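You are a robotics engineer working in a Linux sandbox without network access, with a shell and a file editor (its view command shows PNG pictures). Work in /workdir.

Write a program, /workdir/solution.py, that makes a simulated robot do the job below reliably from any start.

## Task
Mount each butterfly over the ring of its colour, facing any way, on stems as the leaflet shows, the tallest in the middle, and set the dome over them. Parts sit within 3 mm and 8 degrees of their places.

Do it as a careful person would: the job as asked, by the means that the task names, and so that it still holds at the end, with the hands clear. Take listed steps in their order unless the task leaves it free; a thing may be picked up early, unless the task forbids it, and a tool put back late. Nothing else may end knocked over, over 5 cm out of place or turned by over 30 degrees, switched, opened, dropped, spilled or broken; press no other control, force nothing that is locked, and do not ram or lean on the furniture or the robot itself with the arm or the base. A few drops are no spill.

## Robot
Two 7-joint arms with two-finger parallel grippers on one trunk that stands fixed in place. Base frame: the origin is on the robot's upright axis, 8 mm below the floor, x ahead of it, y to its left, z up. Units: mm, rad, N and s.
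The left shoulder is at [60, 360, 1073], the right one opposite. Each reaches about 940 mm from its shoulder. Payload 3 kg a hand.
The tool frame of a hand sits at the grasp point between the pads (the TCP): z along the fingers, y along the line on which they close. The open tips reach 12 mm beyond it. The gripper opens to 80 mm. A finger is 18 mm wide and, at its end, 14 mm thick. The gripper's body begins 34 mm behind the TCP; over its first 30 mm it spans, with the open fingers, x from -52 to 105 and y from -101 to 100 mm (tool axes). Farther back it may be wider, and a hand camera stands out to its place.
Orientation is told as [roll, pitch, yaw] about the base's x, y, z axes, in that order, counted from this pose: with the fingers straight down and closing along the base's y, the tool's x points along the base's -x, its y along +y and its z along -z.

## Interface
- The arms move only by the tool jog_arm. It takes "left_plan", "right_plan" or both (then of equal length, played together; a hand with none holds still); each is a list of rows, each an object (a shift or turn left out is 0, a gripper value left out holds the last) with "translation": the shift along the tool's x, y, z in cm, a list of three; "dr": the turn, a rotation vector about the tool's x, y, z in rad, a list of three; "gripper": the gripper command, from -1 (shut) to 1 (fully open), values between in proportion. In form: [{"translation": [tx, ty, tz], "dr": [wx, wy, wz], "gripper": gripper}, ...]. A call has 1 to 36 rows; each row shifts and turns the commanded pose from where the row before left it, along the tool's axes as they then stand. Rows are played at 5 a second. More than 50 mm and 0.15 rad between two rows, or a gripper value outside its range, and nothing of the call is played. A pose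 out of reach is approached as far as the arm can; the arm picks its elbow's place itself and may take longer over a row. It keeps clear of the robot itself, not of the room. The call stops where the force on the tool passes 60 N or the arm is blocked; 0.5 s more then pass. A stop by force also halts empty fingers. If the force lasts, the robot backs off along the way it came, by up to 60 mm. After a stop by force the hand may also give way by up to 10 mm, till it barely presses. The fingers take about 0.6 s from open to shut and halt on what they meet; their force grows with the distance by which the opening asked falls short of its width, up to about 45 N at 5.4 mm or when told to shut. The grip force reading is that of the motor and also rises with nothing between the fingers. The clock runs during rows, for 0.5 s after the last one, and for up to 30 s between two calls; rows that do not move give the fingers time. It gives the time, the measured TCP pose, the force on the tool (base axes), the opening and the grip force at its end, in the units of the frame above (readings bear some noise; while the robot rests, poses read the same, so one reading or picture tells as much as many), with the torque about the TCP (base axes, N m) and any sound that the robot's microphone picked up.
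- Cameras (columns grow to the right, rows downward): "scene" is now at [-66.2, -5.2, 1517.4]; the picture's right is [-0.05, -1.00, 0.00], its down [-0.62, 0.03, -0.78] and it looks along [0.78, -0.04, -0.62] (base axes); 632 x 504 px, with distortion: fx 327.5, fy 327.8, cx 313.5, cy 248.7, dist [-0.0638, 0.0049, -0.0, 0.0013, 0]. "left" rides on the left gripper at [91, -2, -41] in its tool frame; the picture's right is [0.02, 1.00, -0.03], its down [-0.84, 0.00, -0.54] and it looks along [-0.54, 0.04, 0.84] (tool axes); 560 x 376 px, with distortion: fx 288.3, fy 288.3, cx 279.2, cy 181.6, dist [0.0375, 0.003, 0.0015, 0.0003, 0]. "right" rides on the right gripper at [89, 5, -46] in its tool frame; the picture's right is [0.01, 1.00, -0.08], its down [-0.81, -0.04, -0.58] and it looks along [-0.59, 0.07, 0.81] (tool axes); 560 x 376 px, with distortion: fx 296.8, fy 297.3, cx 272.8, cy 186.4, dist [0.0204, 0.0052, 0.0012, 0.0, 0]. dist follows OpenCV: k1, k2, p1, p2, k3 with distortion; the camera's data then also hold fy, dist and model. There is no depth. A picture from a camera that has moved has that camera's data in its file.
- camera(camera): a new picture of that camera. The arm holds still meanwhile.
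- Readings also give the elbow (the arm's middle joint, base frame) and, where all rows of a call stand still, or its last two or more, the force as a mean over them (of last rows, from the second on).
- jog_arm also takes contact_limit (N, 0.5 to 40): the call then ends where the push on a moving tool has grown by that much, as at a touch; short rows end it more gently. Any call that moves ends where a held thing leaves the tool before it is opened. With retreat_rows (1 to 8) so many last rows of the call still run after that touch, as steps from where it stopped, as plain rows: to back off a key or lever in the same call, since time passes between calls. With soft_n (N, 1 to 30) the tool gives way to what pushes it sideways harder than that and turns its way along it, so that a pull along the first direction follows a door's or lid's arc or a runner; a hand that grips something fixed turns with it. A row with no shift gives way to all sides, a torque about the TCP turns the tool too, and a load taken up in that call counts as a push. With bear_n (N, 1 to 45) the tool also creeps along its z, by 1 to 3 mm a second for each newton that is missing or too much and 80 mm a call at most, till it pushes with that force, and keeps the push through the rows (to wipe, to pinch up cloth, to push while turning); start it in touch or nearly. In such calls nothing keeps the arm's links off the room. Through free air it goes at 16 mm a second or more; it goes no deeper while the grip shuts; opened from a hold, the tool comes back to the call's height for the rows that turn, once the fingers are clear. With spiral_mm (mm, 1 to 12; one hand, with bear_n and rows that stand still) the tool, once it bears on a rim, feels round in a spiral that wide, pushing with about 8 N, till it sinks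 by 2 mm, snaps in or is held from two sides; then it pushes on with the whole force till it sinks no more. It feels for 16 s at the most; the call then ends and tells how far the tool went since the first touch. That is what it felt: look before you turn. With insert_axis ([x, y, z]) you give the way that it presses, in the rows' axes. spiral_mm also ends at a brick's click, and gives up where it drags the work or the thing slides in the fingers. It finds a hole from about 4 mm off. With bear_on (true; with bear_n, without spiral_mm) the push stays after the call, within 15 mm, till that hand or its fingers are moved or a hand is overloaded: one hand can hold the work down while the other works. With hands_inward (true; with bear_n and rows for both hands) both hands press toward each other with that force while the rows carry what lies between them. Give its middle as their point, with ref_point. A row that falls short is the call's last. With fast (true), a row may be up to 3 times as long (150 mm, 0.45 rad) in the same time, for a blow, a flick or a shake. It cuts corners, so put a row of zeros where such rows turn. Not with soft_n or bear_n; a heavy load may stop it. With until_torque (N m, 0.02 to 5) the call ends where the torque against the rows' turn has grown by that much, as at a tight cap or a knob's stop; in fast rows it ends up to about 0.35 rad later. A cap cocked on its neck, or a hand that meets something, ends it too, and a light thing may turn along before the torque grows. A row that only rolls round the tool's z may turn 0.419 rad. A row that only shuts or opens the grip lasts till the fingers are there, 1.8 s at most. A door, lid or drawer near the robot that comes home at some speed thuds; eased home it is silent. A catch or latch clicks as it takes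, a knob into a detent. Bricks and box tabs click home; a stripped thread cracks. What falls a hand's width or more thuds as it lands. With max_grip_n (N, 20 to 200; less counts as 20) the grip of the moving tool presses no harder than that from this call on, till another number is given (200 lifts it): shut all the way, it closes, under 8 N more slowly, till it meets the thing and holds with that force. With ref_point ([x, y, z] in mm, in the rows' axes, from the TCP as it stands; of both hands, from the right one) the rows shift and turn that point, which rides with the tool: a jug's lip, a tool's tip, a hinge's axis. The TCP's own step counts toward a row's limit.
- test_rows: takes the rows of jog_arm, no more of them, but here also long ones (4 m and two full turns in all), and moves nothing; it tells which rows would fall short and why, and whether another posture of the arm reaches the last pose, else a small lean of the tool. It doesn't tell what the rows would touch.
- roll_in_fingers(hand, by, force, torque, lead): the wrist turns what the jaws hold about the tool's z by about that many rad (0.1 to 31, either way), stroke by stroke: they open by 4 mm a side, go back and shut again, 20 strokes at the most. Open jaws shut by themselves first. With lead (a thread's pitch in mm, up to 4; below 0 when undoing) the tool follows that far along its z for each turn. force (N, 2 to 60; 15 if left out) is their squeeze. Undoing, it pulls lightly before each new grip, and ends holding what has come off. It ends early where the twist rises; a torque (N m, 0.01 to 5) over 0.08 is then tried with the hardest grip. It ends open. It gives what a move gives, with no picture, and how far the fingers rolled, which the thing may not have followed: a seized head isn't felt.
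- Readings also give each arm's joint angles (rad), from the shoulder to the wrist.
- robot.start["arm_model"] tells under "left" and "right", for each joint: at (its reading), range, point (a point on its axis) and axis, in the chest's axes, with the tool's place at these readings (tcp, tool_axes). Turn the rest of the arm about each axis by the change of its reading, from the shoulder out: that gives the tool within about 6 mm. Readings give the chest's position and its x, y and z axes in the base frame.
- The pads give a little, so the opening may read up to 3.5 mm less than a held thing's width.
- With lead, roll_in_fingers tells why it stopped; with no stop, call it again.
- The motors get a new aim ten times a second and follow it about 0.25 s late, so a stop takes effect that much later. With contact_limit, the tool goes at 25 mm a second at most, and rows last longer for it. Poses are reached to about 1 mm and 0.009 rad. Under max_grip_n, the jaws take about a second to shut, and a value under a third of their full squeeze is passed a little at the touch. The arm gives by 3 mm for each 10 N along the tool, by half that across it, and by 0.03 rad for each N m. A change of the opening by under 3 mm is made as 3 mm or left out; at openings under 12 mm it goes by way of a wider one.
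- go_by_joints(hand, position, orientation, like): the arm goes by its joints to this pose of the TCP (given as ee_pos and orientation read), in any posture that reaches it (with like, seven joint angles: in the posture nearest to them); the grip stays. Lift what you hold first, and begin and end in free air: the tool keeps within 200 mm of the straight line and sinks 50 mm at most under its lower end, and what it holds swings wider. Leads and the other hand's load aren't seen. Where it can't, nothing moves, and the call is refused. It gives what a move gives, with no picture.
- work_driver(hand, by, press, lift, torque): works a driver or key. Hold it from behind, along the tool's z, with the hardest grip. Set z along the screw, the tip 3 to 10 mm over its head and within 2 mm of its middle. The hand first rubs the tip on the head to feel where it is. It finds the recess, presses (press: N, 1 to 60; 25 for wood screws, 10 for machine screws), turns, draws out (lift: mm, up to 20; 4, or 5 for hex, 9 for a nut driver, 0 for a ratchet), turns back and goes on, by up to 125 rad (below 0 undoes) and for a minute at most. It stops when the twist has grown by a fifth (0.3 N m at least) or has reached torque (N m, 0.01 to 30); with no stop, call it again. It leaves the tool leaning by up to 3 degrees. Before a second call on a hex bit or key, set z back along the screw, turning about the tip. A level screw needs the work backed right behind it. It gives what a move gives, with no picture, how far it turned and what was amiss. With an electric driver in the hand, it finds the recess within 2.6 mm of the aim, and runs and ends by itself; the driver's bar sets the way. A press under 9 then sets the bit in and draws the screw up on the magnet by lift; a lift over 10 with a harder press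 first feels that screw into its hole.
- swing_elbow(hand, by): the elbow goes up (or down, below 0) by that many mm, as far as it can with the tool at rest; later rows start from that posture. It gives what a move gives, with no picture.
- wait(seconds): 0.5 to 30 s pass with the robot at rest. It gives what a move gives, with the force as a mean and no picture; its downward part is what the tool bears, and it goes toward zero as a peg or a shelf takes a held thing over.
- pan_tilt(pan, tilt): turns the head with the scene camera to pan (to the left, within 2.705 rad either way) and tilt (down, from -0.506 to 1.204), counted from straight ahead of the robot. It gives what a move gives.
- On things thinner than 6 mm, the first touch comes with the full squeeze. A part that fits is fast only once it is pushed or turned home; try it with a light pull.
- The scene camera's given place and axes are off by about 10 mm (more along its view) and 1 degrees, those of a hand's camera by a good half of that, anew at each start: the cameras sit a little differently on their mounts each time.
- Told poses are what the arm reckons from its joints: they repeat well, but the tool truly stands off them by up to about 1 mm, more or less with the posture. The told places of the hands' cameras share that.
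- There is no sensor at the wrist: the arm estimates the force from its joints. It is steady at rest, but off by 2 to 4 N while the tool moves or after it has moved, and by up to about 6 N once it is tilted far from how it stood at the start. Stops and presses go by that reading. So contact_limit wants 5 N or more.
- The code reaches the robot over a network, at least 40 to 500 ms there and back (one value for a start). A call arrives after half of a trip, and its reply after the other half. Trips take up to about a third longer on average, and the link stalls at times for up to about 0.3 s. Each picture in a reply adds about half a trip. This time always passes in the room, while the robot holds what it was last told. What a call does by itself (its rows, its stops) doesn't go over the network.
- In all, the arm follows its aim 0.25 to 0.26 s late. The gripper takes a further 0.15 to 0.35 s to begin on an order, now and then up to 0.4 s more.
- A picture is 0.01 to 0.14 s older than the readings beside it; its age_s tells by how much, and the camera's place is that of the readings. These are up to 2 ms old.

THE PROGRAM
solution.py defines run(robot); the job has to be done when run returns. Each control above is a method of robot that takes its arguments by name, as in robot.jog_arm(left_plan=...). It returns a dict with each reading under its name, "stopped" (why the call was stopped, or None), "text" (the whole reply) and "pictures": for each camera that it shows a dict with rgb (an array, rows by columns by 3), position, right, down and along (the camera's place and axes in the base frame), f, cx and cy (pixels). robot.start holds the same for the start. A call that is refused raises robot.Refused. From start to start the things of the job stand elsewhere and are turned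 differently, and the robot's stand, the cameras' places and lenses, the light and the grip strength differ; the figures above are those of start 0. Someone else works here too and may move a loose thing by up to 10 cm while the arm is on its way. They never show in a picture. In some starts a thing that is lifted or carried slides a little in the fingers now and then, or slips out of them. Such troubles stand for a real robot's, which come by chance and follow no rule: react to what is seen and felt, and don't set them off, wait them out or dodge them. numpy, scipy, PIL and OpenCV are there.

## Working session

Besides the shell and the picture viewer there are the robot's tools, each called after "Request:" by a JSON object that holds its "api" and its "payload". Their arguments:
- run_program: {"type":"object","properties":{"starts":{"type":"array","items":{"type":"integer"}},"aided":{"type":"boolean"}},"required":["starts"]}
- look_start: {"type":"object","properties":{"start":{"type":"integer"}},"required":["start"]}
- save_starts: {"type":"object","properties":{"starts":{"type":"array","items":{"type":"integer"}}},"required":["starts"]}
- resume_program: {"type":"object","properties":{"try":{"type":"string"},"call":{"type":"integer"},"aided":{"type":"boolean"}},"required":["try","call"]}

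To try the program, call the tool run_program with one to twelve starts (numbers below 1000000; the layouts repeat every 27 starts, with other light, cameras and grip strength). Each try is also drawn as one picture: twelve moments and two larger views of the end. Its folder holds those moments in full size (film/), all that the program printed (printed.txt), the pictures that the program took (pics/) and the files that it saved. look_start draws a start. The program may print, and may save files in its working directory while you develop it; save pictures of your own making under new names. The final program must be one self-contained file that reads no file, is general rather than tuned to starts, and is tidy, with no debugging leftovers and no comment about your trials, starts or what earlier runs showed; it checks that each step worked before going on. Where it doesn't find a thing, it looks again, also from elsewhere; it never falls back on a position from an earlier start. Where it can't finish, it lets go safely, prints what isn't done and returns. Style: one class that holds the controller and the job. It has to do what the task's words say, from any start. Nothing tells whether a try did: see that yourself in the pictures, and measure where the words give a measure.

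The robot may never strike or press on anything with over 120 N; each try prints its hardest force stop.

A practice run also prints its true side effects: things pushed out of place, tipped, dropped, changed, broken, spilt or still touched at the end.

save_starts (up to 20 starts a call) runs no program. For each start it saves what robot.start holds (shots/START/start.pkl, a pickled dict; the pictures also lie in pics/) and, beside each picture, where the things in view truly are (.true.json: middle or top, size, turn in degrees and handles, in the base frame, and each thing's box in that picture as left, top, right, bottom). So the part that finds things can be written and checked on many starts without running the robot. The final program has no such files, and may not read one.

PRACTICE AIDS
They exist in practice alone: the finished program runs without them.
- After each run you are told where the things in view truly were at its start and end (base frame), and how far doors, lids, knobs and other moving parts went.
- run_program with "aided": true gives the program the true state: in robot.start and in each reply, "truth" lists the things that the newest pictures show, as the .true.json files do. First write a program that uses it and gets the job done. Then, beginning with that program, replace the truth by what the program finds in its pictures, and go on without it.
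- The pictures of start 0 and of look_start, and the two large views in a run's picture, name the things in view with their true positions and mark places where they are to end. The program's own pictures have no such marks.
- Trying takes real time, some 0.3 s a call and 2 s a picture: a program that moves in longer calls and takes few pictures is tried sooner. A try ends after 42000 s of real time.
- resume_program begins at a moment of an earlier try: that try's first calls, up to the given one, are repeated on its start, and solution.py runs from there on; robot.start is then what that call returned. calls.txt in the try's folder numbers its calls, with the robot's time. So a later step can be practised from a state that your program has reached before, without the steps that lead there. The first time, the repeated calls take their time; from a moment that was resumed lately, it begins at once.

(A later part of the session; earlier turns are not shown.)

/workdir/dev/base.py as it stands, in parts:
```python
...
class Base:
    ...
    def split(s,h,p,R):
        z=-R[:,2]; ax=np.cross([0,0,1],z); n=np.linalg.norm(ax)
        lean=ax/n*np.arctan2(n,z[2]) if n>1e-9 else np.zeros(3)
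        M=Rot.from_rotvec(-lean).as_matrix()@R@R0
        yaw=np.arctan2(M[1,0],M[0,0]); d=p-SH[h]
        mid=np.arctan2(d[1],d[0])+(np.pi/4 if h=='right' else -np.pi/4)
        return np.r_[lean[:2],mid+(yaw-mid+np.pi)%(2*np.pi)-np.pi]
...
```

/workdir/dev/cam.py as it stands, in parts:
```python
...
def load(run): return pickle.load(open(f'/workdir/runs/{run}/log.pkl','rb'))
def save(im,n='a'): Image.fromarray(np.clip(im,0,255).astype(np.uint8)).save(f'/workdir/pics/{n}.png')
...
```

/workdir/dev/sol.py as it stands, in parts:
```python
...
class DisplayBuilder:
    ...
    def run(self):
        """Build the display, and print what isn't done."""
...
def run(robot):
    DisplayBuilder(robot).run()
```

View /workdir/pics/final_302.png

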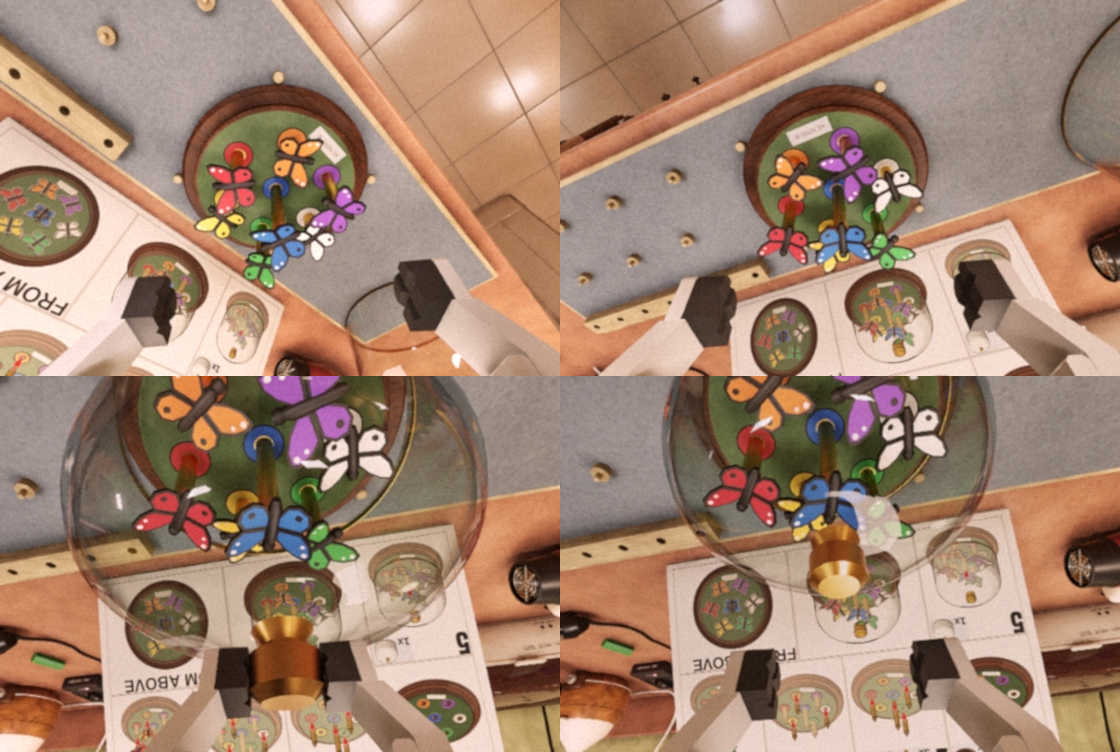

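Request:
{"api": "run_program", "payload": {"starts": [312,313,314,315,316,317,318,319,320,321,322,323]}}

```text
start 312: the program ran to its end; ended at 603 s after 295 calls; force stops 0; side effects: none; picture: runs/041_start312/film.png
truly, at the start (base frame, mm): tall brass stem middle [736.0, -86.0, 867.0], turned -167.0 degrees; enamel butterfly middle [690.0, -175.0, 844.0], turned -101.0 degrees; medium brass stem middle [746.0, -219.0, 855.0], turned -16.0 degrees; enamel butterfly middle [612.0, -139.0, 844.0], turned -70.0 degrees; short brass stem middle [772.0, -299.0, 818.0], turned 2.0 degrees; enamel butterfly middle [681.0, -12.0, 844.0], turned -74.0 degrees; medium brass stem middle [760.0, -44.0, 857.0], turned -87.0 degrees; enamel butterfly middle [686.0, -93.0, 844.0], turned -77.0 degrees; short brass stem middle [571.0, -108.0, 843.0], turned 7.0 degrees; enamel butterfly middle [602.0, 25.0, 844.0], turned -96.0 degrees; medium brass stem middle [765.0, -132.0, 857.0], turned -87.0 degrees; enamel butterfly middle [616.0, -220.0, 844.0], turned -84.0 degrees; short brass stem middle [680.0, -254.0, 843.0], turned -178.0 degrees; enamel butterfly middle [607.0, -57.0, 844.0], turned -92.0 degrees; display dome middle [621.0, 462.0, 899.0], turned -65.0 degrees; butterfly plinth middle [665.0, 183.0, 836.0], turned -87.0 degrees
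truly, at the end (base frame, mm): tall brass stem middle [665.0, 183.0, 877.0], turned -147.0 degrees; enamel butterfly middle [665.0, 183.0, 924.0], turned -110.0 degrees; medium brass stem middle [668.0, 131.0, 865.0], turned 14.0 degrees; enamel butterfly middle [667.0, 131.0, 900.0], turned -30.0 degrees; enamel butterfly middle [710.0, 160.0, 876.0], turned -31.0 degrees; medium brass stem middle [709.0, 212.0, 865.0], turned -27.0 degrees; enamel butterfly middle [709.0, 212.0, 900.0], turned 30.0 degrees; enamel butterfly middle [662.0, 236.0, 876.0], turned 90.0 degrees; medium brass stem middle [619.0, 207.0, 865.0], turned -16.0 degrees; enamel butterfly middle [619.0, 206.0, 900.0], turned -30.0 degrees; short brass stem middle [662.0, 235.0, 853.0], turned 102.0 degrees; enamel butterfly middle [622.0, 155.0, 876.0], turned 30.0 degrees; display dome middle [664.0, 183.0, 913.0], turned -95.0 degrees
truly, parts that move: curling wand switch turns from 0 (shut) to 50 (open) degrees: -0 at the start, -0 to -0 on the way, -0 at the end; roller drawer slides from 0 (shut) to 240 (open) mm: 33.1 at the start, 33.1 to 33.1 on the way, 33.1 at the end
Trouble: the short stem of the orange ring isn't plainly seen in its place
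The display is complete.

start 313: the program ran to its end; ended at 750 s after 309 calls; force stops 0; side effects: none; picture: runs/041_start313/film.png
truly, at the start (base frame, mm): tall brass stem middle [811.0, -253.0, 869.0], turned -61.0 degrees; enamel butterfly middle [737.0, -243.0, 845.0], turned -88.0 degrees; medium brass stem middle [765.0, -374.0, 856.0], turned 112.0 degrees; enamel butterfly middle [680.0, -114.0, 845.0], turned -106.0 degrees; short brass stem middle [779.0, -129.0, 844.0], turned -172.0 degrees; enamel butterfly middle [657.0, -272.0, 845.0], turned -91.0 degrees; medium brass stem middle [794.0, -227.0, 856.0], turned 146.0 degrees; enamel butterfly middle [646.0, -351.0, 845.0], turned -94.0 degrees; short brass stem middle [732.0, -368.0, 844.0], turned 67.0 degrees; enamel butterfly middle [749.0, -164.0, 845.0], turned -86.0 degrees; medium brass stem middle [805.0, -295.0, 858.0], turned 116.0 degrees; enamel butterfly middle [725.0, -322.0, 845.0], turned -113.0 degrees; short brass stem middle [643.0, -35.0, 833.0], turned -151.0 degrees; enamel butterfly middle [669.0, -193.0, 845.0], turned -114.0 degrees; display dome middle [824.0, 248.0, 898.0], turned -33.0 degrees; curling wand switch middle [910.0, -429.0, 858.0], turned to -0.0 degrees (shut 0.0, open 50.0)
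truly, at the end (base frame, mm): tall brass stem middle [774.0, 27.0, 877.0], turned -47.0 degrees; enamel butterfly middle [775.0, 27.0, 923.0], turned -130.0 degrees; medium brass stem middle [767.0, -23.0, 866.0], turned 142.0 degrees; enamel butterfly middle [767.0, -23.0, 899.0], turned -110.0 degrees; enamel butterfly middle [815.0, -4.0, 876.0], turned -110.0 degrees; medium brass stem middle [736.0, 58.0, 866.0], turned -124.0 degrees; enamel butterfly middle [822.0, 46.0, 899.0], turned 0.0 degrees; enamel butterfly middle [782.0, 77.0, 876.0], turned -130.0 degrees; medium brass stem middle [822.0, 46.0, 866.0], turned 116.0 degrees; enamel butterfly middle [735.0, 58.0, 899.0], turned -160.0 degrees; enamel butterfly middle [728.0, 9.0, 876.0], turned -160.0 degrees; display dome middle [774.0, 27.0, 912.0], turned -43.0 degrees
truly, parts that move: curling wand switch turns from 0 (shut) to 50 (open) degrees: -0 at the start, -0 to -0 on the way, -0 at the end; roller drawer slides from 0 (shut) to 240 (open) mm: 33.9 at the start, 33.9 to 33.9 on the way, 33.9 at the end
Trouble: the medium part left the fingers
The display is complete.

start 314: the program ran to its end; ended at 503 s after 297 calls; force stops 0; side effects: none; picture: runs/041_start314/film.png
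truly, at the start (base frame, mm): tall brass stem middle [721.0, -380.0, 873.0], turned -15.0 degrees; enamel butterfly middle [639.0, -399.0, 848.0], turned -118.0 degrees; medium brass stem middle [731.0, -339.0, 861.0], turned -9.0 degrees; enamel butterfly middle [615.0, -188.0, 848.0], turned -112.0 degrees; short brass stem middle [602.0, -22.0, 836.0], turned 65.0 degrees; enamel butterfly middle [576.0, -342.0, 848.0], turned -97.0 degrees; medium brass stem middle [666.0, -201.0, 859.0], turned 83.0 degrees; enamel butterfly middle [595.0, -265.0, 848.0], turned -109.0 degrees; short brass stem middle [741.0, -297.0, 849.0], turned -94.0 degrees; enamel butterfly middle [678.0, -244.0, 848.0], turned -92.0 degrees; medium brass stem middle [633.0, -471.0, 859.0], turned 6.0 degrees; enamel butterfly middle [659.0, -321.0, 848.0], turned -95.0 degrees; short brass stem middle [676.0, -451.0, 847.0], turned -38.0 degrees; enamel butterfly middle [557.0, -420.0, 848.0], turned -100.0 degrees; display dome middle [842.0, 234.0, 899.0], turned 26.0 degrees; butterfly plinth middle [719.0, -58.0, 840.0], turned -104.0 degrees
truly, at the end (base frame, mm): tall brass stem middle [718.0, -58.0, 880.0], turned 7.0 degrees; enamel butterfly middle [718.0, -58.0, 926.0], turned 160.0 degrees; medium brass stem middle [705.0, -107.0, 869.0], turned -37.0 degrees; enamel butterfly middle [706.0, -107.0, 902.0], turned -120.0 degrees; short brass stem middle [731.0, -9.0, 857.0], turned -45.0 degrees; enamel butterfly middle [755.0, -94.0, 879.0], turned 140.0 degrees; medium brass stem middle [682.0, -23.0, 869.0], turned 163.0 degrees; enamel butterfly middle [767.0, -44.0, 902.0], turned -160.0 degrees; enamel butterfly middle [730.0, -8.0, 879.0], turned -100.0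 degrees; medium brass stem middle [767.0, -44.0, 869.0], turned 35.0 degrees; enamel butterfly middle [683.0, -23.0, 902.0], turned -170.0 degrees; enamel butterfly middle [670.0, -71.0, 879.0], turned -160.0 degrees; display dome middle [718.0, -58.0, 915.0], turned -14.0 degrees
truly, parts that move: curling wand switch turns from 0 (shut) to 50 (open) degrees: -0 at the start, -0 to -0 on the way, -0 at the end; roller drawer slides from 0 (shut) to 240 (open) mm: 0 at the start, 0 to 0 on the way, 0 at the end
The display is complete.

start 315: the program ran to its end; ended at 606 s after 317 calls; force stops 0; side effects: none; picture: runs/041_start315/film.png
truly, at the start (base frame, mm): tall brass stem middle [734.0, -315.0, 864.0], turned -114.0 degrees; enamel butterfly middle [712.0, -89.0, 842.0], turned -87.0 degrees; medium brass stem middle [771.0, -176.0, 854.0], turned 54.0 degrees; enamel butterfly middle [609.0, -267.0, 842.0], turned -85.0 degrees; short brass stem middle [588.0, -63.0, 830.0], turned -82.0 degrees; enamel butterfly middle [686.0, -241.0, 842.0], turned -114.0 degrees; medium brass stem middle [755.0, -145.0, 853.0], turned 124.0 degrees; enamel butterfly middle [621.0, -191.0, 842.0], turned -93.0 degrees; short brass stem middle [654.0, -341.0, 830.0], turned -111.0 degrees; enamel butterfly middle [634.0, -114.0, 842.0], turned -106.0 degrees; medium brass stem middle [764.0, -217.0, 854.0], turned -100.0 degrees; enamel butterfly middle [647.0, -38.0, 842.0], turned -109.0 degrees; short brass stem middle [791.0, -295.0, 830.0], turned -8.0 degrees; enamel butterfly middle [699.0, -165.0, 842.0], turned -91.0 degrees; display dome middle [765.0, 400.0, 894.0], turned -41.0 degrees; butterfly plinth middle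 [739.0, 94.0, 834.0], turned -100.0 degrees
truly, at the end (base frame, mm): tall brass stem middle [739.0, 95.0, 873.0], turned -133.0 degrees; enamel butterfly middle [740.0, 95.0, 917.0], turned -60.0 degrees; medium brass stem middle [732.0, 46.0, 862.0], turned 114.0 degrees; enamel butterfly middle [732.0, 46.0, 895.0], turned -50.0 degrees; enamel butterfly middle [778.0, 64.0, 872.0], turned -110.0 degrees; medium brass stem middle [701.0, 126.0, 862.0], turned 143.0 degrees; enamel butterfly middle [786.0, 111.0, 895.0], turned -30.0 degrees; short brass stem middle [748.0, 142.0, 851.0], turned -110.0 degrees; enamel butterfly middle [747.0, 142.0, 872.0], turned 80.0 degrees; medium brass stem middle [785.0, 111.0, 862.0], turned -110.0 degrees; enamel butterfly middle [702.0, 126.0, 895.0], turned -41.0 degrees; enamel butterfly middle [694.0, 78.0, 872.0], turned -160.0 degrees; display dome middle [739.0, 95.0, 907.0], turned -61.0 degrees
truly, parts that move: curling wand switch turns from 0 (shut) to 50 (open) degrees: -0 at the start, -0 to -0 on the way, -0 at the end; roller drawer slides from 0 (shut) to 240 (open) mm: 0 at the start, 0 to 0 on the way, 0 at the end
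Trouble: the tall part left the fingers
The display is complete.

start 316: the program ran to its end; ended at 563 s after 275 calls; force stops 0; side effects: none; picture: runs/041_start316/film.png
truly, at the start (base frame, mm): tall brass stem middle [717.0, -206.0, 870.0], turned -101.0 degrees; enamel butterfly middle [629.0, -269.0, 845.0], turned -115.0 degrees; medium brass stem middle [692.0, -329.0, 858.0], turned -101.0 degrees; enamel butterfly middle [660.0, -116.0, 845.0], turned -88.0 degrees; short brass stem middle [666.0, -47.0, 845.0], turned -5.0 degrees; enamel butterfly middle [580.0, -140.0, 845.0], turned -106.0 degrees; medium brass stem middle [725.0, -165.0, 858.0], turned -101.0 degrees; enamel butterfly middle [550.0, -293.0, 845.0], turned -97.0 degrees; short brass stem middle [768.0, -95.0, 845.0], turned -73.0 degrees; enamel butterfly middle [595.0, -63.0, 845.0], turned -110.0 degrees; medium brass stem middle [709.0, -247.0, 858.0], turned -101.0 degrees; enamel butterfly middle [645.0, -192.0, 845.0], turned -92.0 degrees; short brass stem middle [561.0, 21.0, 833.0], turned 138.0 degrees; enamel butterfly middle [565.0, -217.0, 845.0], turned -94.0 degrees; display dome middle [720.0, 368.0, 898.0], turned -13.0 degrees; butterfly plinth middle [692.0, 69.0, 838.0], turned -101.0 degrees
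truly, at the end (base frame, mm): tall brass stem middle [692.0, 69.0, 877.0], turned -81.0 degrees; enamel butterfly middle [692.0, 69.0, 922.0], turned -111.0 degrees; medium brass stem middle [739.0, 84.0, 866.0], turned -71.0 degrees; enamel butterfly middle [683.0, 20.0, 899.0], turned -40.0 degrees; short brass stem middle [702.0, 118.0, 854.0], turned -44.0 degrees; enamel butterfly middle [729.0, 36.0, 876.0], turned -40.0 degrees; medium brass stem middle [683.0, 20.0, 866.0], turned -120.0 degrees; enamel butterfly middle [740.0, 84.0, 899.0], turned 11.0 degrees; short brass stem middle [645.0, 53.0, 854.0], turned -54.0 degrees; enamel butterfly middle [702.0, 118.0, 876.0], turned 80.0 degrees; enamel butterfly middle [655.0, 102.0, 899.0], turned -40.0 degrees; enamel butterfly middle [645.0, 52.0, 876.0], turned 20.0 degrees; display dome middle [691.0, 69.0, 911.0], turned -33.0 degrees; rose face cloth middle [568.0, -586.0, 818.0], its own corners [[650.0, -740.0, 818.0], [722.0, -512.0, 818.0], [491.0, -438.0, 818.0], [420.0, -666.0, 818.0]], 100% lying open
truly, parts that move: curling wand switch turns from 0 (shut) to 50 (open) degrees: -0 at the start, -0 to -0 on the way, -0 at the end; lavender oil bottle pump slides from 0 (shut) to 14 (open) mm: -0 at the start, -0 to -0 on the way, -0 at the end; roller drawer slides from 0 (shut) to 240 (open) mm: 0 at the start, 0 to 0 on the way, 0 at the end; hair dryer switch turns from 0 (shut) to 50 (open) degrees: -0 at the start, -0 to -0 on the way, -0 at the end; wide middle drawer slides from 0 (shut) to 240 (open) mm: 0 at the start, 0 to 0 on the way, 0 at the end
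The display is complete.

start 317: the program ran to its end; ended at 508 s after 279 calls; force stops 0; side effects: none; picture: runs/041_start317/film.png
truly, at the start (base frame, mm): tall brass stem middle [755.0, 36.0, 882.0], turned 128.0 degrees; enamel butterfly middle [606.0, 150.0, 858.0], turned -97.0 degrees; medium brass stem middle [757.0, -90.0, 870.0], turned -89.0 degrees; enamel butterfly middle [610.0, -84.0, 858.0], turned -85.0 degrees; short brass stem middle [733.0, 0.0, 857.0], turned 19.0 degrees; enamel butterfly middle [681.0, 34.0, 858.0], turned -79.0 degrees; medium brass stem middle [621.0, 429.0, 868.0], turned 88.0 degrees; enamel butterfly middle [680.0, 112.0, 858.0], turned -76.0 degrees; short brass stem middle [666.0, -142.0, 846.0], turned 10.0 degrees; enamel butterfly middle [607.0, 72.0, 858.0], turned -95.0 degrees; medium brass stem middle [754.0, 78.0, 870.0], turned -130.0 degrees; enamel butterfly middle [609.0, -6.0, 858.0], turned -83.0 degrees; short brass stem middle [633.0, -158.0, 846.0], turned -17.0 degrees; enamel butterfly middle [683.0, -44.0, 858.0], turned -103.0 degrees; display dome middle [670.0, 589.0, 910.0], turned -74.0 degrees; butterfly plinth middle [673.0, 299.0, 850.0], turned -89.0 degrees
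truly, at the end (base frame, mm): tall brass stem middle [674.0, 299.0, 889.0], turned 149.0 degrees; enamel butterfly middle [674.0, 299.0, 934.0], turned 10.0 degrees; medium brass stem middle [631.0, 323.0, 878.0], turned -109.0 degrees; enamel butterfly middle [674.0, 249.0, 911.0], turned -30.0 degrees; short brass stem middle [631.0, 274.0, 867.0], turned 100.0 degrees; enamel butterfly middle [718.0, 274.0, 888.0], turned -30.0 degrees; medium brass stem middle [716.0, 324.0, 878.0], turned 58.0 degrees; enamel butterfly middle [716.0, 324.0, 911.0], turned 30.0 degrees; short brass stem middle [672.0, 349.0, 867.0], turned -60.0 degrees; enamel butterfly middle [672.0, 348.0, 888.0], turned 90.0 degrees; medium brass stem middle [674.0, 249.0, 878.0], turned -89.0 degrees; enamel butterfly middle [631.0, 323.0, 911.0], turned -20.0 degrees; enamel butterfly middle [631.0, 274.0, 888.0], turned 31.0 degrees; display dome middle [672.0, 299.0, 923.0], turned -104.0 degrees
truly, parts that move: curling wand switch turns from 0 (shut) to 50 (open) degrees: -0 at the start, -0 to -0 on the way, -0 at the end; roller drawer slides from 0 (shut) to 240 (open) mm: 0 at the start, 0 to 0 on the way, 0 at the end
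The display is complete.

start 318: the program ran to its end; ended at 483 s after 277 calls; force stops 0; side effects: none; picture: runs/041_start318/film.png
truly, at the start (base frame, mm): tall brass stem middle [744.0, -243.0, 882.0], turned 173.0 degrees; enamel butterfly middle [590.0, -60.0, 860.0], turned -95.0 degrees; medium brass stem middle [737.0, -56.0, 873.0], turned 11.0 degrees; enamel butterfly middle [590.0, 18.0, 860.0], turned -98.0 degrees; short brass stem middle [535.0, -186.0, 848.0], turned -91.0 degrees; enamel butterfly middle [664.0, -177.0, 860.0], turned -104.0 degrees; medium brass stem middle [737.0, -98.0, 873.0], turned 133.0 degrees; enamel butterfly middle [663.0, -21.0, 860.0], turned -77.0 degrees; short brass stem middle [766.0, -13.0, 859.0], turned 31.0 degrees; enamel butterfly middle [591.0, -216.0, 860.0], turned -87.0 degrees; medium brass stem middle [737.0, -139.0, 873.0], turned 103.0 degrees; enamel butterfly middle [664.0, -99.0, 860.0], turned -81.0 degrees; short brass stem middle [773.0, -142.0, 848.0], turned -11.0 degrees; enamel butterfly middle [591.0, -138.0, 860.0], turned -83.0 degrees; display dome middle [662.0, 422.0, 912.0], turned -174.0 degrees; butterfly plinth middle [658.0, 165.0, 852.0], turned -90.0 degrees
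truly, at the end (base frame, mm): tall brass stem middle [658.0, 165.0, 892.0], turned -157.0 degrees; enamel butterfly middle [658.0, 165.0, 936.0], turned 10.0 degrees; medium brass stem middle [700.0, 191.0, 880.0], turned 42.0 degrees; enamel butterfly middle [659.0, 116.0, 913.0], turned -20.0 degrees; enamel butterfly middle [700.0, 141.0, 890.0], turned -100.0 degrees; medium brass stem middle [659.0, 116.0, 880.0], turned 134.0 degrees; enamel butterfly middle [700.0, 191.0, 913.0], turned -20.0 degrees; short brass stem middle [658.0, 214.0, 869.0], turned -109.0 degrees; enamel butterfly middle [658.0, 214.0, 890.0], turned -89.0 degrees; medium brass stem middle [615.0, 190.0, 880.0], turned 113.0 degrees; enamel butterfly middle [615.0, 190.0, 913.0], turned -21.0 degrees; short brass stem middle [616.0, 140.0, 869.0], turned 39.0 degrees; enamel butterfly middle [616.0, 141.0, 890.0], turned 30.0 degrees; display dome middle [657.0, 166.0, 925.0], turned 156.0 degrees
truly, parts that move: curling wand switch turns from 0 (shut) to 50 (open) degrees: -0 at the start, -0 to -0 on the way, -0 at the end; roller drawer slides from 0 (shut) to 240 (open) mm: 0 at the start, 0 to 0 on the way, 0 at the end; wide middle drawer slides from 0 (shut) to 240 (open) mm: 0 at the start, 0 to 0 on the way, 0 at the end; clip drawer slides from 0 (shut) to 240 (open) mm: 0 at the start, 0 to 0 on the way, 0 at the end
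The display is complete.

start 319: the program ran to its end; ended at 599 s after 299 calls; force stops 0; side effects: none; picture: runs/041_start319/film.png
truly, at the start (base frame, mm): tall brass stem middle [731.0, -250.0, 885.0], turned 124.0 degrees; enamel butterfly middle [581.0, -218.0, 860.0], turned -101.0 degrees; medium brass stem middle [690.0, -420.0, 873.0], turned -104.0 degrees; enamel butterfly middle [600.0, -139.0, 860.0], turned -112.0 degrees; short brass stem middle [663.0, -145.0, 859.0], turned 10.0 degrees; enamel butterfly middle [562.0, -297.0, 860.0], turned -97.0 degrees; medium brass stem middle [721.0, -292.0, 873.0], turned -74.0 degrees; enamel butterfly middle [646.0, -275.0, 860.0], turned -94.0 degrees; short brass stem middle [489.0, -425.0, 847.0], turned -60.0 degrees; enamel butterfly middle [627.0, -355.0, 860.0], turned -117.0 degrees; medium brass stem middle [710.0, -335.0, 873.0], turned -43.0 degrees; enamel butterfly middle [665.0, -196.0, 860.0], turned -92.0 degrees; short brass stem middle [765.0, -311.0, 847.0], turned 153.0 degrees; enamel butterfly middle [543.0, -376.0, 860.0], turned -88.0 degrees; display dome middle [711.0, 300.0, 912.0], turned 141.0 degrees; rose face cloth middle [555.0, -657.0, 831.0], its own corners [[631.0, -814.0, 831.0], [712.0, -589.0, 831.0], [485.0, -506.0, 831.0], [404.0, -731.0, 831.0]], 100% lying open
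truly, at the end (base frame, mm): tall brass stem middle [706.0, -6.0, 893.0], turned 147.0 degrees; enamel butterfly middle [706.0, -6.0, 939.0], turned -120.0 degrees; medium brass stem middle [756.0, 9.0, 881.0], turned -64.0 degrees; enamel butterfly middle [694.0, -55.0, 916.0], turned -100.0 degrees; short brass stem middle [719.0, 45.0, 869.0], turned -30.0 degrees; enamel butterfly middle [744.0, -43.0, 892.0], turned 140.0 degrees; medium brass stem middle [669.0, 29.0, 881.0], turned -73.0 degrees; enamel butterfly middle [756.0, 9.0, 916.0], turned -160.0 degrees; enamel butterfly middle [719.0, 45.0, 892.0], turned -100.0 degrees; medium brass stem middle [694.0, -56.0, 881.0], turned -53.0 degrees; enamel butterfly middle [670.0, 30.0, 916.0], turned -170.0 degrees; enamel butterfly middle [656.0, -21.0, 892.0], turned -160.0 degrees; display dome middle [706.0, -6.0, 928.0], turned 112.0 degrees; rose face cloth middle [555.0, -657.0, 831.0], its own corners [[631.0, -814.0, 831.0], [712.0, -589.0, 831.0], [485.0, -506.0, 831.0], [404.0, -731.0, 831.0]], 100% lying open
truly, parts that move: curling wand switch turns from 0 (shut) to 50 (open) degrees: -0 at the start, -0 to -0 on the way, -0 at the end; roller drawer slides from 0 (shut) to 240 (open) mm: 36.6 at the start, 36.6 to 36.6 on the way, 36.6 at the end; wide middle drawer slides from 0 (shut) to 240 (open) mm: 0 at the start, 0 to 0 on the way, 0 at the end
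Trouble: the tall part left the fingers
Trouble: the tall part left the fingers
The display is complete.

start 320: the program ran to its end; ended at 973 s after 417 calls; force stops 0; side effects: none; picture: runs/041_start320/film.png
truly, at the start (base frame, mm): tall brass stem middle [815.0, -278.0, 866.0], turned 55.0 degrees; enamel butterfly middle [764.0, -152.0, 843.0], turned -87.0 degrees; medium brass stem middle [782.0, -353.0, 853.0], turned 92.0 degrees; enamel butterfly middle [739.0, -302.0, 843.0], turned -114.0 degrees; short brass stem middle [717.0, 157.0, 842.0], turned 64.0 degrees; enamel butterfly middle [662.0, -327.0, 843.0], turned -96.0 degrees; medium brass stem middle [829.0, -198.0, 855.0], turned -120.0 degrees; enamel butterfly middle [752.0, -227.0, 843.0], turned -90.0 degrees; short brass stem middle [932.0, -237.0, 819.0], turned -82.0 degrees; enamel butterfly middle [701.0, -103.0, 843.0], turned -109.0 degrees; medium brass stem middle [798.0, -247.0, 853.0], turned 53.0 degrees; enamel butterfly middle [675.0, -252.0, 843.0], turned -94.0 degrees; short brass stem middle [643.0, -128.0, 831.0], turned -35.0 degrees; enamel butterfly middle [688.0, -178.0, 843.0], turned -105.0 degrees; display dome middle [912.0, 311.0, 890.0], turned -24.0 degrees
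truly, at the end (base frame, mm): tall brass stem middle [791.0, 27.0, 874.0], turned 75.0 degrees; enamel butterfly middle [791.0, 28.0, 917.0], turned -140.0 degrees; medium brass stem middle [783.0, -20.0, 863.0], turned 122.0 degrees; enamel butterfly middle [784.0, -19.0, 895.0], turned -120.0 degrees; short brass stem middle [746.0, 11.0, 852.0], turned 134.0 degrees; enamel butterfly middle [829.0, -3.0, 873.0], turned 170.0 degrees; medium brass stem middle [837.0, 44.0, 863.0], turned -49.0 degrees; enamel butterfly middle [837.0, 44.0, 895.0], turned -160.0 degrees; short brass stem middle [828.0, -3.0, 852.0], turned 175.0 degrees; enamel butterfly middle [799.0, 76.0, 873.0], turned -100.0 degrees; medium brass stem middle [754.0, 59.0, 863.0], turned 103.0 degrees; enamel butterfly middle [754.0, 59.0, 895.0], turned -150.0 degrees; enamel butterfly middle [746.0, 11.0, 873.0], turned -161.0 degrees; display dome middle [791.0, 27.0, 907.0], turned -70.0 degrees
truly, parts that move: curling wand switch turns from 0 (shut) to 50 (open) degrees: -0 at the start, -0 to -0 on the way, -0 at the end; roller drawer slides from 0 (shut) to 240 (open) mm: 0 at the start, 0 to 0 on the way, 0 at the end; wide middle drawer slides from 0 (shut) to 240 (open) mm: 0 at the start, 0 to 0 on the way, 0 at the end; hair dryer switch turns from 0 (shut) to 50 (open) degrees: -0 at the start, -0 to -0 on the way, -0 at the end
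Trouble: the short part is turned otherwise than it seemed
Trouble: the short stem of the yellow ring can't be reached
Trouble: the dome part isn't where it was seen
Trouble: the dome part left the fingers
The display is complete.

start 321: the program ran to its end; ended at 619 s after 287 calls; force stops 0; side effects: none; picture: runs/041_start321/film.png
truly, at the start (base frame, mm): tall brass stem middle [782.0, -68.0, 875.0], turned -166.0 degrees; enamel butterfly middle [647.0, 29.0, 850.0], turned -107.0 degrees; medium brass stem middle [738.0, -226.0, 861.0], turned 132.0 degrees; enamel butterfly middle [703.0, -99.0, 850.0], turned -83.0 degrees; short brass stem middle [745.0, -139.0, 850.0], turned -170.0 degrees; enamel butterfly middle [623.0, -127.0, 850.0], turned -92.0 degrees; medium brass stem middle [776.0, -109.0, 863.0], turned 39.0 degrees; enamel butterfly middle [635.0, -49.0, 850.0], turned -104.0 degrees; short brass stem middle [784.0, -302.0, 838.0], turned -132.0 degrees; enamel butterfly middle [690.0, -177.0, 850.0], turned -114.0 degrees; medium brass stem middle [609.0, -1.0, 861.0], turned -120.0 degrees; enamel butterfly middle [611.0, -205.0, 850.0], turned -96.0 degrees; short brass stem middle [771.0, -2.0, 850.0], turned -133.0 degrees; enamel butterfly middle [714.0, -21.0, 850.0], turned -86.0 degrees; display dome middle [795.0, 450.0, 903.0], turned -161.0 degrees; rose face cloth middle [643.0, -493.0, 822.0], its own corners [[732.0, -644.0, 822.0], [793.0, -413.0, 822.0], [560.0, -349.0, 822.0], [499.0, -580.0, 822.0]], 100% lying open
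truly, at the end (base frame, mm): tall brass stem middle [739.0, 167.0, 883.0], turned -176.0 degrees; enamel butterfly middle [739.0, 167.0, 928.0], turned 0.0 degrees; medium brass stem middle [699.0, 198.0, 871.0], turned 111.0 degrees; enamel butterfly middle [732.0, 117.0, 904.0], turned -40.0 degrees; short brass stem middle [747.0, 216.0, 859.0], turned 86.0 degrees; enamel butterfly middle [778.0, 135.0, 881.0], turned -39.0 degrees; medium brass stem middle [731.0, 117.0, 871.0], turned 50.0 degrees; enamel butterfly middle [785.0, 184.0, 904.0], turned 21.0 degrees; short brass stem middle [692.0, 149.0, 859.0], turned -101.0 degrees; enamel butterfly middle [747.0, 216.0, 881.0], turned -100.0 degrees; medium brass stem middle [785.0, 184.0, 871.0], turned -29.0 degrees; enamel butterfly middle [699.0, 198.0, 904.0], turned -40.0 degrees; enamel butterfly middle [692.0, 149.0, 881.0], turned 20.0 degrees; display dome middle [738.0, 166.0, 917.0], turned 170.0 degrees
truly, parts that move: curling wand switch turns from 0 (shut) to 50 (open) degrees: -0 at the start, -0 to -0 on the way, -0 at the end; roller drawer slides from 0 (shut) to 240 (open) mm: 42 at the start, 42 to 42 on the way, 42 at the end
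The display is complete.

start 322: the program ran to its end; ended at 1234 s after 548 calls; force stops 0; side effects: none; picture: runs/041_start322/film.png
truly, at the start (base frame, mm): tall brass stem middle [759.0, -185.0, 881.0], turned 14.0 degrees; enamel butterfly middle [660.0, -51.0, 859.0], turned -111.0 degrees; medium brass stem middle [749.0, -314.0, 872.0], turned -103.0 degrees; enamel butterfly middle [644.0, -126.0, 859.0], turned -108.0 degrees; short brass stem middle [815.0, -213.0, 847.0], turned -126.0 degrees; enamel butterfly middle [689.0, -253.0, 859.0], turned -117.0 degrees; medium brass stem middle [785.0, -153.0, 872.0], turned 117.0 degrees; enamel butterfly middle [627.0, -201.0, 859.0], turned -96.0 degrees; short brass stem middle [794.0, -277.0, 847.0], turned 145.0 degrees; enamel butterfly middle [722.0, -104.0, 859.0], turned -91.0 degrees; medium brass stem middle [751.0, -66.0, 870.0], turned -74.0 degrees; enamel butterfly middle [611.0, -275.0, 859.0], turned -100.0 degrees; short brass stem middle [739.0, -244.0, 859.0], turned -152.0 degrees; enamel butterfly middle [705.0, -179.0, 859.0], turned -93.0 degrees; display dome middle [886.0, 358.0, 907.0], turned 62.0 degrees; butterfly plinth middle [757.0, 75.0, 852.0], turned -103.0 degrees
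truly, at the end (base frame, mm): tall brass stem middle [757.0, 76.0, 890.0], turned 75.0 degrees; enamel butterfly middle [756.0, 76.0, 934.0], turned -130.0 degrees; medium brass stem middle [746.0, 29.0, 879.0], turned -72.0 degrees; enamel butterfly middle [746.0, 29.0, 912.0], turned 60.0 degrees; enamel butterfly middle [793.0, 42.0, 889.0], turned 141.0 degrees; medium brass stem middle [720.0, 108.0, 879.0], turned 104.0 degrees; enamel butterfly middle [804.0, 90.0, 912.0], turned -31.0 degrees; short brass stem middle [793.0, 43.0, 868.0], turned -177.0 degrees; enamel butterfly middle [767.0, 122.0, 889.0], turned 80.0 degrees; medium brass stem middle [803.0, 90.0, 879.0], turned -123.0 degrees; enamel butterfly middle [720.0, 109.0, 911.0], turned -161.0 degrees; enamel butterfly middle [712.0, 62.0, 889.0], turned -161.0 degrees; display dome middle [758.0, 75.0, 923.0], turned 23.0 degrees
truly, parts that move: curling wand switch turns from 0 (shut) to 50 (open) degrees: -0 at the start, -0 to -0 on the way, -0 at the end; wide middle drawer slides from 0 (shut) to 240 (open) mm: 44 at the start, 44 to 44 on the way, 44 at the end; roller drawer slides from 0 (shut) to 240 (open) mm: 35.6 at the start, 35.6 to 35.6 on the way, 35.6 at the end; lavender oil bottle pump slides from 0 (shut) to 14 (open) mm: -0 at the start, -0 to -0 on the way, -0 at the end; hair dryer switch turns from 0 (shut) to 50 (open) degrees: -0 at the start, -0 to -0 on the way, -0 at the end
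Trouble: the butterfly part left the fingers
Trouble: the white butterfly isn't plainly seen in its place
Trouble: the butterfly part left the fingers
Trouble: the butterfly part left the fingers
The display is complete.

start 323: the program ran to its end; ended at 609 s after 287 calls; force stops 0; side effects: none; picture: runs/041_start323/film.png
truly, at the start (base frame, mm): tall brass stem middle [775.0, -139.0, 881.0], turned 158.0 degrees; enamel butterfly middle [690.0, 58.0, 859.0], turned -67.0 degrees; medium brass stem middle [769.0, 37.0, 872.0], turned -86.0 degrees; enamel butterfly middle [625.0, 7.0, 859.0], turned -85.0 degrees; short brass stem middle [598.0, -32.0, 858.0], turned 26.0 degrees; enamel butterfly middle [704.0, -19.0, 859.0], turned -70.0 degrees; medium brass stem middle [776.0, -5.0, 872.0], turned 44.0 degrees; enamel butterfly middle [718.0, -96.0, 859.0], turned -94.0 degrees; short brass stem middle [826.0, -170.0, 847.0], turned 115.0 degrees; enamel butterfly middle [653.0, -147.0, 859.0], turned -77.0 degrees; medium brass stem middle [763.0, -44.0, 870.0], turned 44.0 degrees; enamel butterfly middle [639.0, -70.0, 859.0], turned -74.0 degrees; short brass stem middle [600.0, -127.0, 847.0], turned -46.0 degrees; enamel butterfly middle [611.0, 84.0, 859.0], turned -88.0 degrees; display dome middle [589.0, 502.0, 911.0], turned 170.0 degrees; butterfly plinth middle [652.0, 242.0, 851.0], turned -80.0 degrees
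truly, at the end (base frame, mm): tall brass stem middle [653.0, 242.0, 891.0], turned 177.0 degrees; enamel butterfly middle [653.0, 242.0, 935.0], turned 20.0 degrees; medium brass stem middle [691.0, 273.0, 879.0], turned -66.0 degrees; enamel butterfly middle [661.0, 193.0, 912.0], turned -19.0 degrees; short brass stem middle [645.0, 290.0, 868.0], turned -115.0 degrees; enamel butterfly middle [700.0, 225.0, 889.0], turned -19.0 degrees; medium brass stem middle [661.0, 193.0, 879.0], turned 83.0 degrees; enamel butterfly middle [692.0, 273.0, 912.0], turned 30.0 degrees; short brass stem middle [615.0, 210.0, 868.0], turned 144.0 degrees; enamel butterfly middle [645.0, 290.0, 889.0], turned -79.0 degrees; medium brass stem middle [607.0, 259.0, 879.0], turned 95.0 degrees; enamel butterfly middle [608.0, 259.0, 912.0], turned -10.0 degrees; enamel butterfly middle [615.0, 209.0, 889.0], turned 40.0 degrees; display dome middle [653.0, 241.0, 925.0], turned 140.0 degrees
truly, parts that move: curling wand switch turns from 0 (shut) to 50 (open) degrees: -0 at the start, -0 to -0 on the way, -0 at the end; roller drawer slides from 0 (shut) to 240 (open) mm: 0 at the start, 0 to 0 on the way, 0 at the end; wide middle drawer slides from 0 (shut) to 240 (open) mm: 0 at the start, 0 to 0 on the way, 0 at the end
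Trouble: the butterfly part isn't where it was seen
The display is complete.
```

Request:
{"api": "run_program", "payload": {"starts": [324,325,326]}}

```text
start 324: the program ran to its end; ended at 761 s after 351 calls; force stops 0; side effects: none; picture: runs/042_start324/film.png
truly, at the start (base frame, mm): tall brass stem middle [842.0, -231.0, 882.0], turned 95.0 degrees; enamel butterfly middle [770.0, -218.0, 859.0], turned -91.0 degrees; medium brass stem middle [808.0, -378.0, 869.0], turned 175.0 degrees; enamel butterfly middle [691.0, -242.0, 859.0], turned -94.0 degrees; short brass stem middle [672.0, -72.0, 847.0], turned 117.0 degrees; enamel butterfly middle [721.0, -90.0, 859.0], turned -105.0 degrees; medium brass stem middle [850.0, -190.0, 871.0], turned -5.0 degrees; enamel butterfly middle [755.0, -294.0, 859.0], turned -111.0 degrees; short brass stem middle [868.0, -367.0, 847.0], turned -119.0 degrees; enamel butterfly middle [785.0, -142.0, 859.0], turned -89.0 degrees; medium brass stem middle [785.0, -99.0, 869.0], turned -72.0 degrees; enamel butterfly middle [706.0, -166.0, 859.0], turned -107.0 degrees; short brass stem middle [834.0, -272.0, 860.0], turned -80.0 degrees; enamel butterfly middle [677.0, -318.0, 859.0], turned -97.0 degrees; display dome middle [833.0, 374.0, 907.0], turned 23.0 degrees; rose face cloth middle [695.0, -614.0, 831.0], its own corners [[778.0, -768.0, 831.0], [848.0, -540.0, 831.0], [618.0, -466.0, 831.0], [547.0, -695.0, 831.0]], 100% lying open
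truly, at the end (base frame, mm): tall brass stem middle [815.0, 41.0, 890.0], turned 92.0 degrees; enamel butterfly middle [815.0, 42.0, 934.0], turned -131.0 degrees; medium brass stem middle [803.0, -7.0, 879.0], turned -155.0 degrees; enamel butterfly middle [803.0, -7.0, 911.0], turned -122.0 degrees; enamel butterfly middle [851.0, 7.0, 889.0], turned -115.0 degrees; medium brass stem middle [780.0, 75.0, 879.0], turned 82.0 degrees; enamel butterfly middle [862.0, 54.0, 911.0], turned -162.0 degrees; short brass stem middle [851.0, 7.0, 867.0], turned -96.0 degrees; enamel butterfly middle [827.0, 89.0, 889.0], turned -42.0 degrees; medium brass stem middle [862.0, 55.0, 879.0], turned -33.0 degrees; enamel butterfly middle [780.0, 76.0, 911.0], turned -152.0 degrees; short brass stem middle [768.0, 28.0, 867.0], turned -67.0 degrees; enamel butterfly middle [768.0, 28.0, 889.0], turned -162.0 degrees; display dome middle [816.0, 41.0, 923.0], turned -28.0 degrees
truly, parts that move: curling wand switch turns from 0 (shut) to 50 (open) degrees: -0 at the start, -0 to -0 on the way, -0 at the end; roller drawer slides from 0 (shut) to 240 (open) mm: 0 at the start, 0 to 0 on the way, 0 at the end; wide middle drawer slides from 0 (shut) to 240 (open) mm: 37.7 at the start, 37.7 to 37.7 on the way, 37.7 at the end
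Trouble: the butterfly part left the fingers
The display is complete.

start 325: the program ran to its end; ended at 768 s after 347 calls; force stops 0; side effects: none; picture: runs/042_start325/film.png
truly, at the start (base frame, mm): tall brass stem middle [785.0, 275.0, 874.0], turned -74.0 degrees; enamel butterfly middle [787.0, -42.0, 851.0], turned -87.0 degrees; medium brass stem middle [823.0, -261.0, 864.0], turned -100.0 degrees; enamel butterfly middle [772.0, -120.0, 851.0], turned -97.0 degrees; short brass stem middle [881.0, -226.0, 838.0], turned 46.0 degrees; enamel butterfly middle [676.0, -226.0, 851.0], turned -96.0 degrees; medium brass stem middle [855.0, -91.0, 864.0], turned -15.0 degrees; enamel butterfly middle [720.0, 12.0, 851.0], turned -114.0 degrees; short brass stem middle [750.0, -288.0, 838.0], turned 47.0 degrees; enamel butterfly middle [758.0, -200.0, 851.0], turned -115.0 degrees; medium brass stem middle [847.0, -133.0, 864.0], turned -38.0 degrees; enamel butterfly middle [690.0, -146.0, 851.0], turned -102.0 degrees; short brass stem middle [839.0, -176.0, 852.0], turned 59.0 degrees; enamel butterfly middle [705.0, -67.0, 851.0], turned -105.0 degrees; display dome middle [850.0, 462.0, 905.0], turned -46.0 degrees; rose face cloth middle [702.0, -509.0, 822.0], its own corners [[787.0, -662.0, 822.0], [855.0, -433.0, 822.0], [624.0, -362.0, 822.0], [556.0, -591.0, 822.0]], 100% lying open
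truly, at the end (base frame, mm): tall brass stem middle [818.0, 150.0, 884.0], turned -83.0 degrees; enamel butterfly middle [819.0, 150.0, 930.0], turned -88.0 degrees; medium brass stem middle [809.0, 100.0, 872.0], turned -37.0 degrees; enamel butterfly middle [809.0, 100.0, 906.0], turned -125.0 degrees; short brass stem middle [856.0, 117.0, 860.0], turned 95.0 degrees; enamel butterfly middle [856.0, 117.0, 882.0], turned 174.0 degrees; medium brass stem middle [779.0, 184.0, 872.0], turned 67.0 degrees; enamel butterfly middle [866.0, 167.0, 906.0], turned 153.0 degrees; short brass stem middle [827.0, 201.0, 860.0], turned -85.0 degrees; enamel butterfly middle [826.0, 201.0, 882.0], turned 140.0 degrees; medium brass stem middle [866.0, 167.0, 872.0], turned 49.0 degrees; enamel butterfly middle [779.0, 184.0, 906.0], turned -17.0 degrees; enamel butterfly middle [770.0, 133.0, 882.0], turned 24.0 degrees; display dome middle [817.0, 150.0, 919.0], turned -87.0 degrees
truly, parts that move: curling wand switch turns from 0 (shut) to 50 (open) degrees: -0 at the start, -0 to -0 on the way, -0 at the end; wide middle drawer slides from 0 (shut) to 240 (open) mm: 0 at the start, 0 to 0 on the way, 0 at the end; roller drawer slides from 0 (shut) to 240 (open) mm: 0 at the start, 0 to 0 on the way, 0 at the end
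The display is complete.

start 326: the program ran to its end; ended at 817 s after 356 calls; force stops 0; side effects: none; picture: runs/042_start326/film.png
truly, at the start (base frame, mm): tall brass stem middle [807.0, -211.0, 871.0], turned -104.0 degrees; enamel butterfly middle [653.0, -214.0, 846.0], turned -97.0 degrees; medium brass stem middle [762.0, -357.0, 857.0], turned 32.0 degrees; enamel butterfly middle [692.0, -61.0, 846.0], turned -112.0 degrees; short brass stem middle [796.0, -70.0, 846.0], turned 154.0 degrees; enamel butterfly middle [673.0, -138.0, 846.0], turned -113.0 degrees; medium brass stem middle [817.0, -170.0, 859.0], turned -179.0 degrees; enamel butterfly middle [634.0, -290.0, 846.0], turned -100.0 degrees; short brass stem middle [798.0, -116.0, 846.0], turned -117.0 degrees; enamel butterfly middle [735.0, -194.0, 846.0], turned -95.0 degrees; medium brass stem middle [796.0, -252.0, 859.0], turned 164.0 degrees; enamel butterfly middle [715.0, -270.0, 846.0], turned -119.0 degrees; enamel butterfly middle [754.0, -118.0, 846.0], turned -91.0 degrees; display dome middle [794.0, 281.0, 899.0], turned -4.0 degrees; rose face cloth middle [638.0, -581.0, 818.0], its own corners [[713.0, -740.0, 818.0], [795.0, -516.0, 818.0], [569.0, -430.0, 818.0], [487.0, -654.0, 818.0]], 100% lying open; butterfly plinth middle [795.0, 66.0, 838.0], turned -104.0 degrees
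truly, at the end (base frame, mm): tall brass stem middle [794.0, 66.0, 878.0], turned -94.0 degrees; enamel butterfly middle [794.0, 66.0, 923.0], turned -30.0 degrees; medium brass stem middle [782.0, 18.0, 867.0], turned 41.0 degrees; enamel butterfly middle [782.0, 18.0, 900.0], turned -130.0 degrees; short brass stem middle [807.0, 114.0, 855.0], turned 94.0 degrees; enamel butterfly middle [831.0, 31.0, 877.0], turned -9.0 degrees; medium brass stem middle [843.0, 80.0, 867.0], turned -159.0 degrees; enamel butterfly middle [844.0, 80.0, 900.0], turned 10.0 degrees; short brass stem middle [831.0, 31.0, 855.0], turned -98.0 degrees; enamel butterfly middle [807.0, 114.0, 877.0], turned 80.0 degrees; medium brass stem middle [759.0, 102.0, 867.0], turned 164.0 degrees; enamel butterfly middle [759.0, 102.0, 900.0], turned -151.0 degrees; enamel butterfly middle [746.0, 53.0, 877.0], turned -160.0 degrees; display dome middle [794.0, 67.0, 912.0], turned -15.0 degrees
truly, parts that move: wide middle drawer slides from 0 (shut) to 240 (open) mm: 0 at the start, 0 to 0 on the way, 0 at the end; curling wand switch turns from 0 (shut) to 50 (open) degrees: -0 at the start, -0 to -0 on the way, -0 at the end; roller drawer slides from 0 (shut) to 240 (open) mm: 0 at the start, 0 to 0 on the way, 0 at the end
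Trouble: the butterfly part left the fingers
Trouble: the green butterfly can't be reached
The display is complete.
```

```bash
cd /workdir/runs; cat > /tmp/colours.py <<'E'
import glob,json,numpy as np,cv2,sys
from PIL import Image
def tile(run,p):
    F=sorted(glob.glob(f'/workdir/runs/{run}/pics/*.png')); best=None
    for f in F[::-1][3:]:
        try: c=json.load(open(f[:-4]+'.json'))
        except Exception: continue
        d=np.subtract(p,c['position']); z=d@c['along']
        if z<150: continue
        u=c['cx']+c['f']*(d@c['right'])/z; v=c['cy']+c['f']*(d@c['down'])/z
        if 230<np.linalg.norm(d)<440 and abs(u-280)<70 and abs(v-188)<110 and c['along'][1]>0: best=(f,u,v,c['f']*95/z); break
    f,u,v,h=best; im=Image.open(f).convert('RGB').crop((int(u-h),int(v-h),int(u+h),int(v+h))).resize((320,320),Image.LANCZOS)
    a=np.array(im); cv2.putText(a,run[-3:],(5,22),0,.7,(255,255,255),2); return a
E
python - <<'E'
import sys; sys.path.insert(0,'/tmp')
from colours import *
P={312:(665,183,877),313:(774,27,877),314:(718,-58,880),315:(739,95,873),316:(692,69,877),317:(674,299,889),318:(658,165,892),319:(706,-6,893),320:(791,27,874),321:(739,167,883),322:(757,76,890),323:(653,242,891)}
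T=[tile(f'041_start{s}',p) for s,p in P.items()]
Image.fromarray(np.vstack([np.hstack(T[i:i+4]) for i in (0,4,8)])).save('/workdir/pics/final_colours2.png')
F=sorted(glob.glob('/workdir/runs/041_start320/pics/*.png'))[-16:]
print([f.split('/')[-1] for f in F])
T=[np.array(Image.open(f).convert('RGB').resize((336,226))) for f in F]
Image.fromarray(np.vstack([np.hstack(T[i:i+4]) for i in (0,4,8,12)])).save('/workdir/pics/final_320.png')
E
grep -il thud 04[01]_start*/calls.txt; tail -42 041_start320/calls.txt | cut -c1-150
```

```text
['416_left.png', '418_left.png', '421_left.png', '423_left.png', '425_left.png', '430_left.png', '432_left.png', '434_left.png', '436_left.png', '438_left.png', '440_left.png', '442_left.png', '444_left.png', '450_left.png', '452_left.png', '458_left.png']
376 894.5 s camera
377 902.2 s jog_arm
378 902.2 s camera
379 905.7 s jog_arm
380 905.7 s camera
381 911.0 s jog_arm
382 911.0 s camera
383 912.4 s jog_arm
384 912.5 s camera
385 914.9 s jog_arm
386 916.5 s jog_arm
387 918.2 s jog_arm
388 921.8 s jog_arm
389 921.8 s camera
390 925.2 s jog_arm
391 925.3 s camera
392 927.9 s jog_arm
393 928.0 s camera
394 930.2 s jog_arm
395 930.3 s camera
396 936.9 s jog_arm
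397 937.0 s camera
398 940.0 s jog_arm
399 940.0 s camera
400 943.9 s jog_arm
401 944.0 s camera
402 945.7 s jog_arm
403 945.8 s camera
404 948.5 s jog_arm
405 950.0 s jog_arm
406 953.6 s jog_arm
407 954.6 s jog_arm
408 954.6 s camera
409 959.2 s jog_arm
410 959.3 s camera
411 960.5 s jog_arm
412 964.3 s jog_arm
413 965.6 s jog_arm
414 966.8 s jog_arm
415 968.3 s jog_arm
416 968.4 s camera
417 973.2 s jog_arm
```

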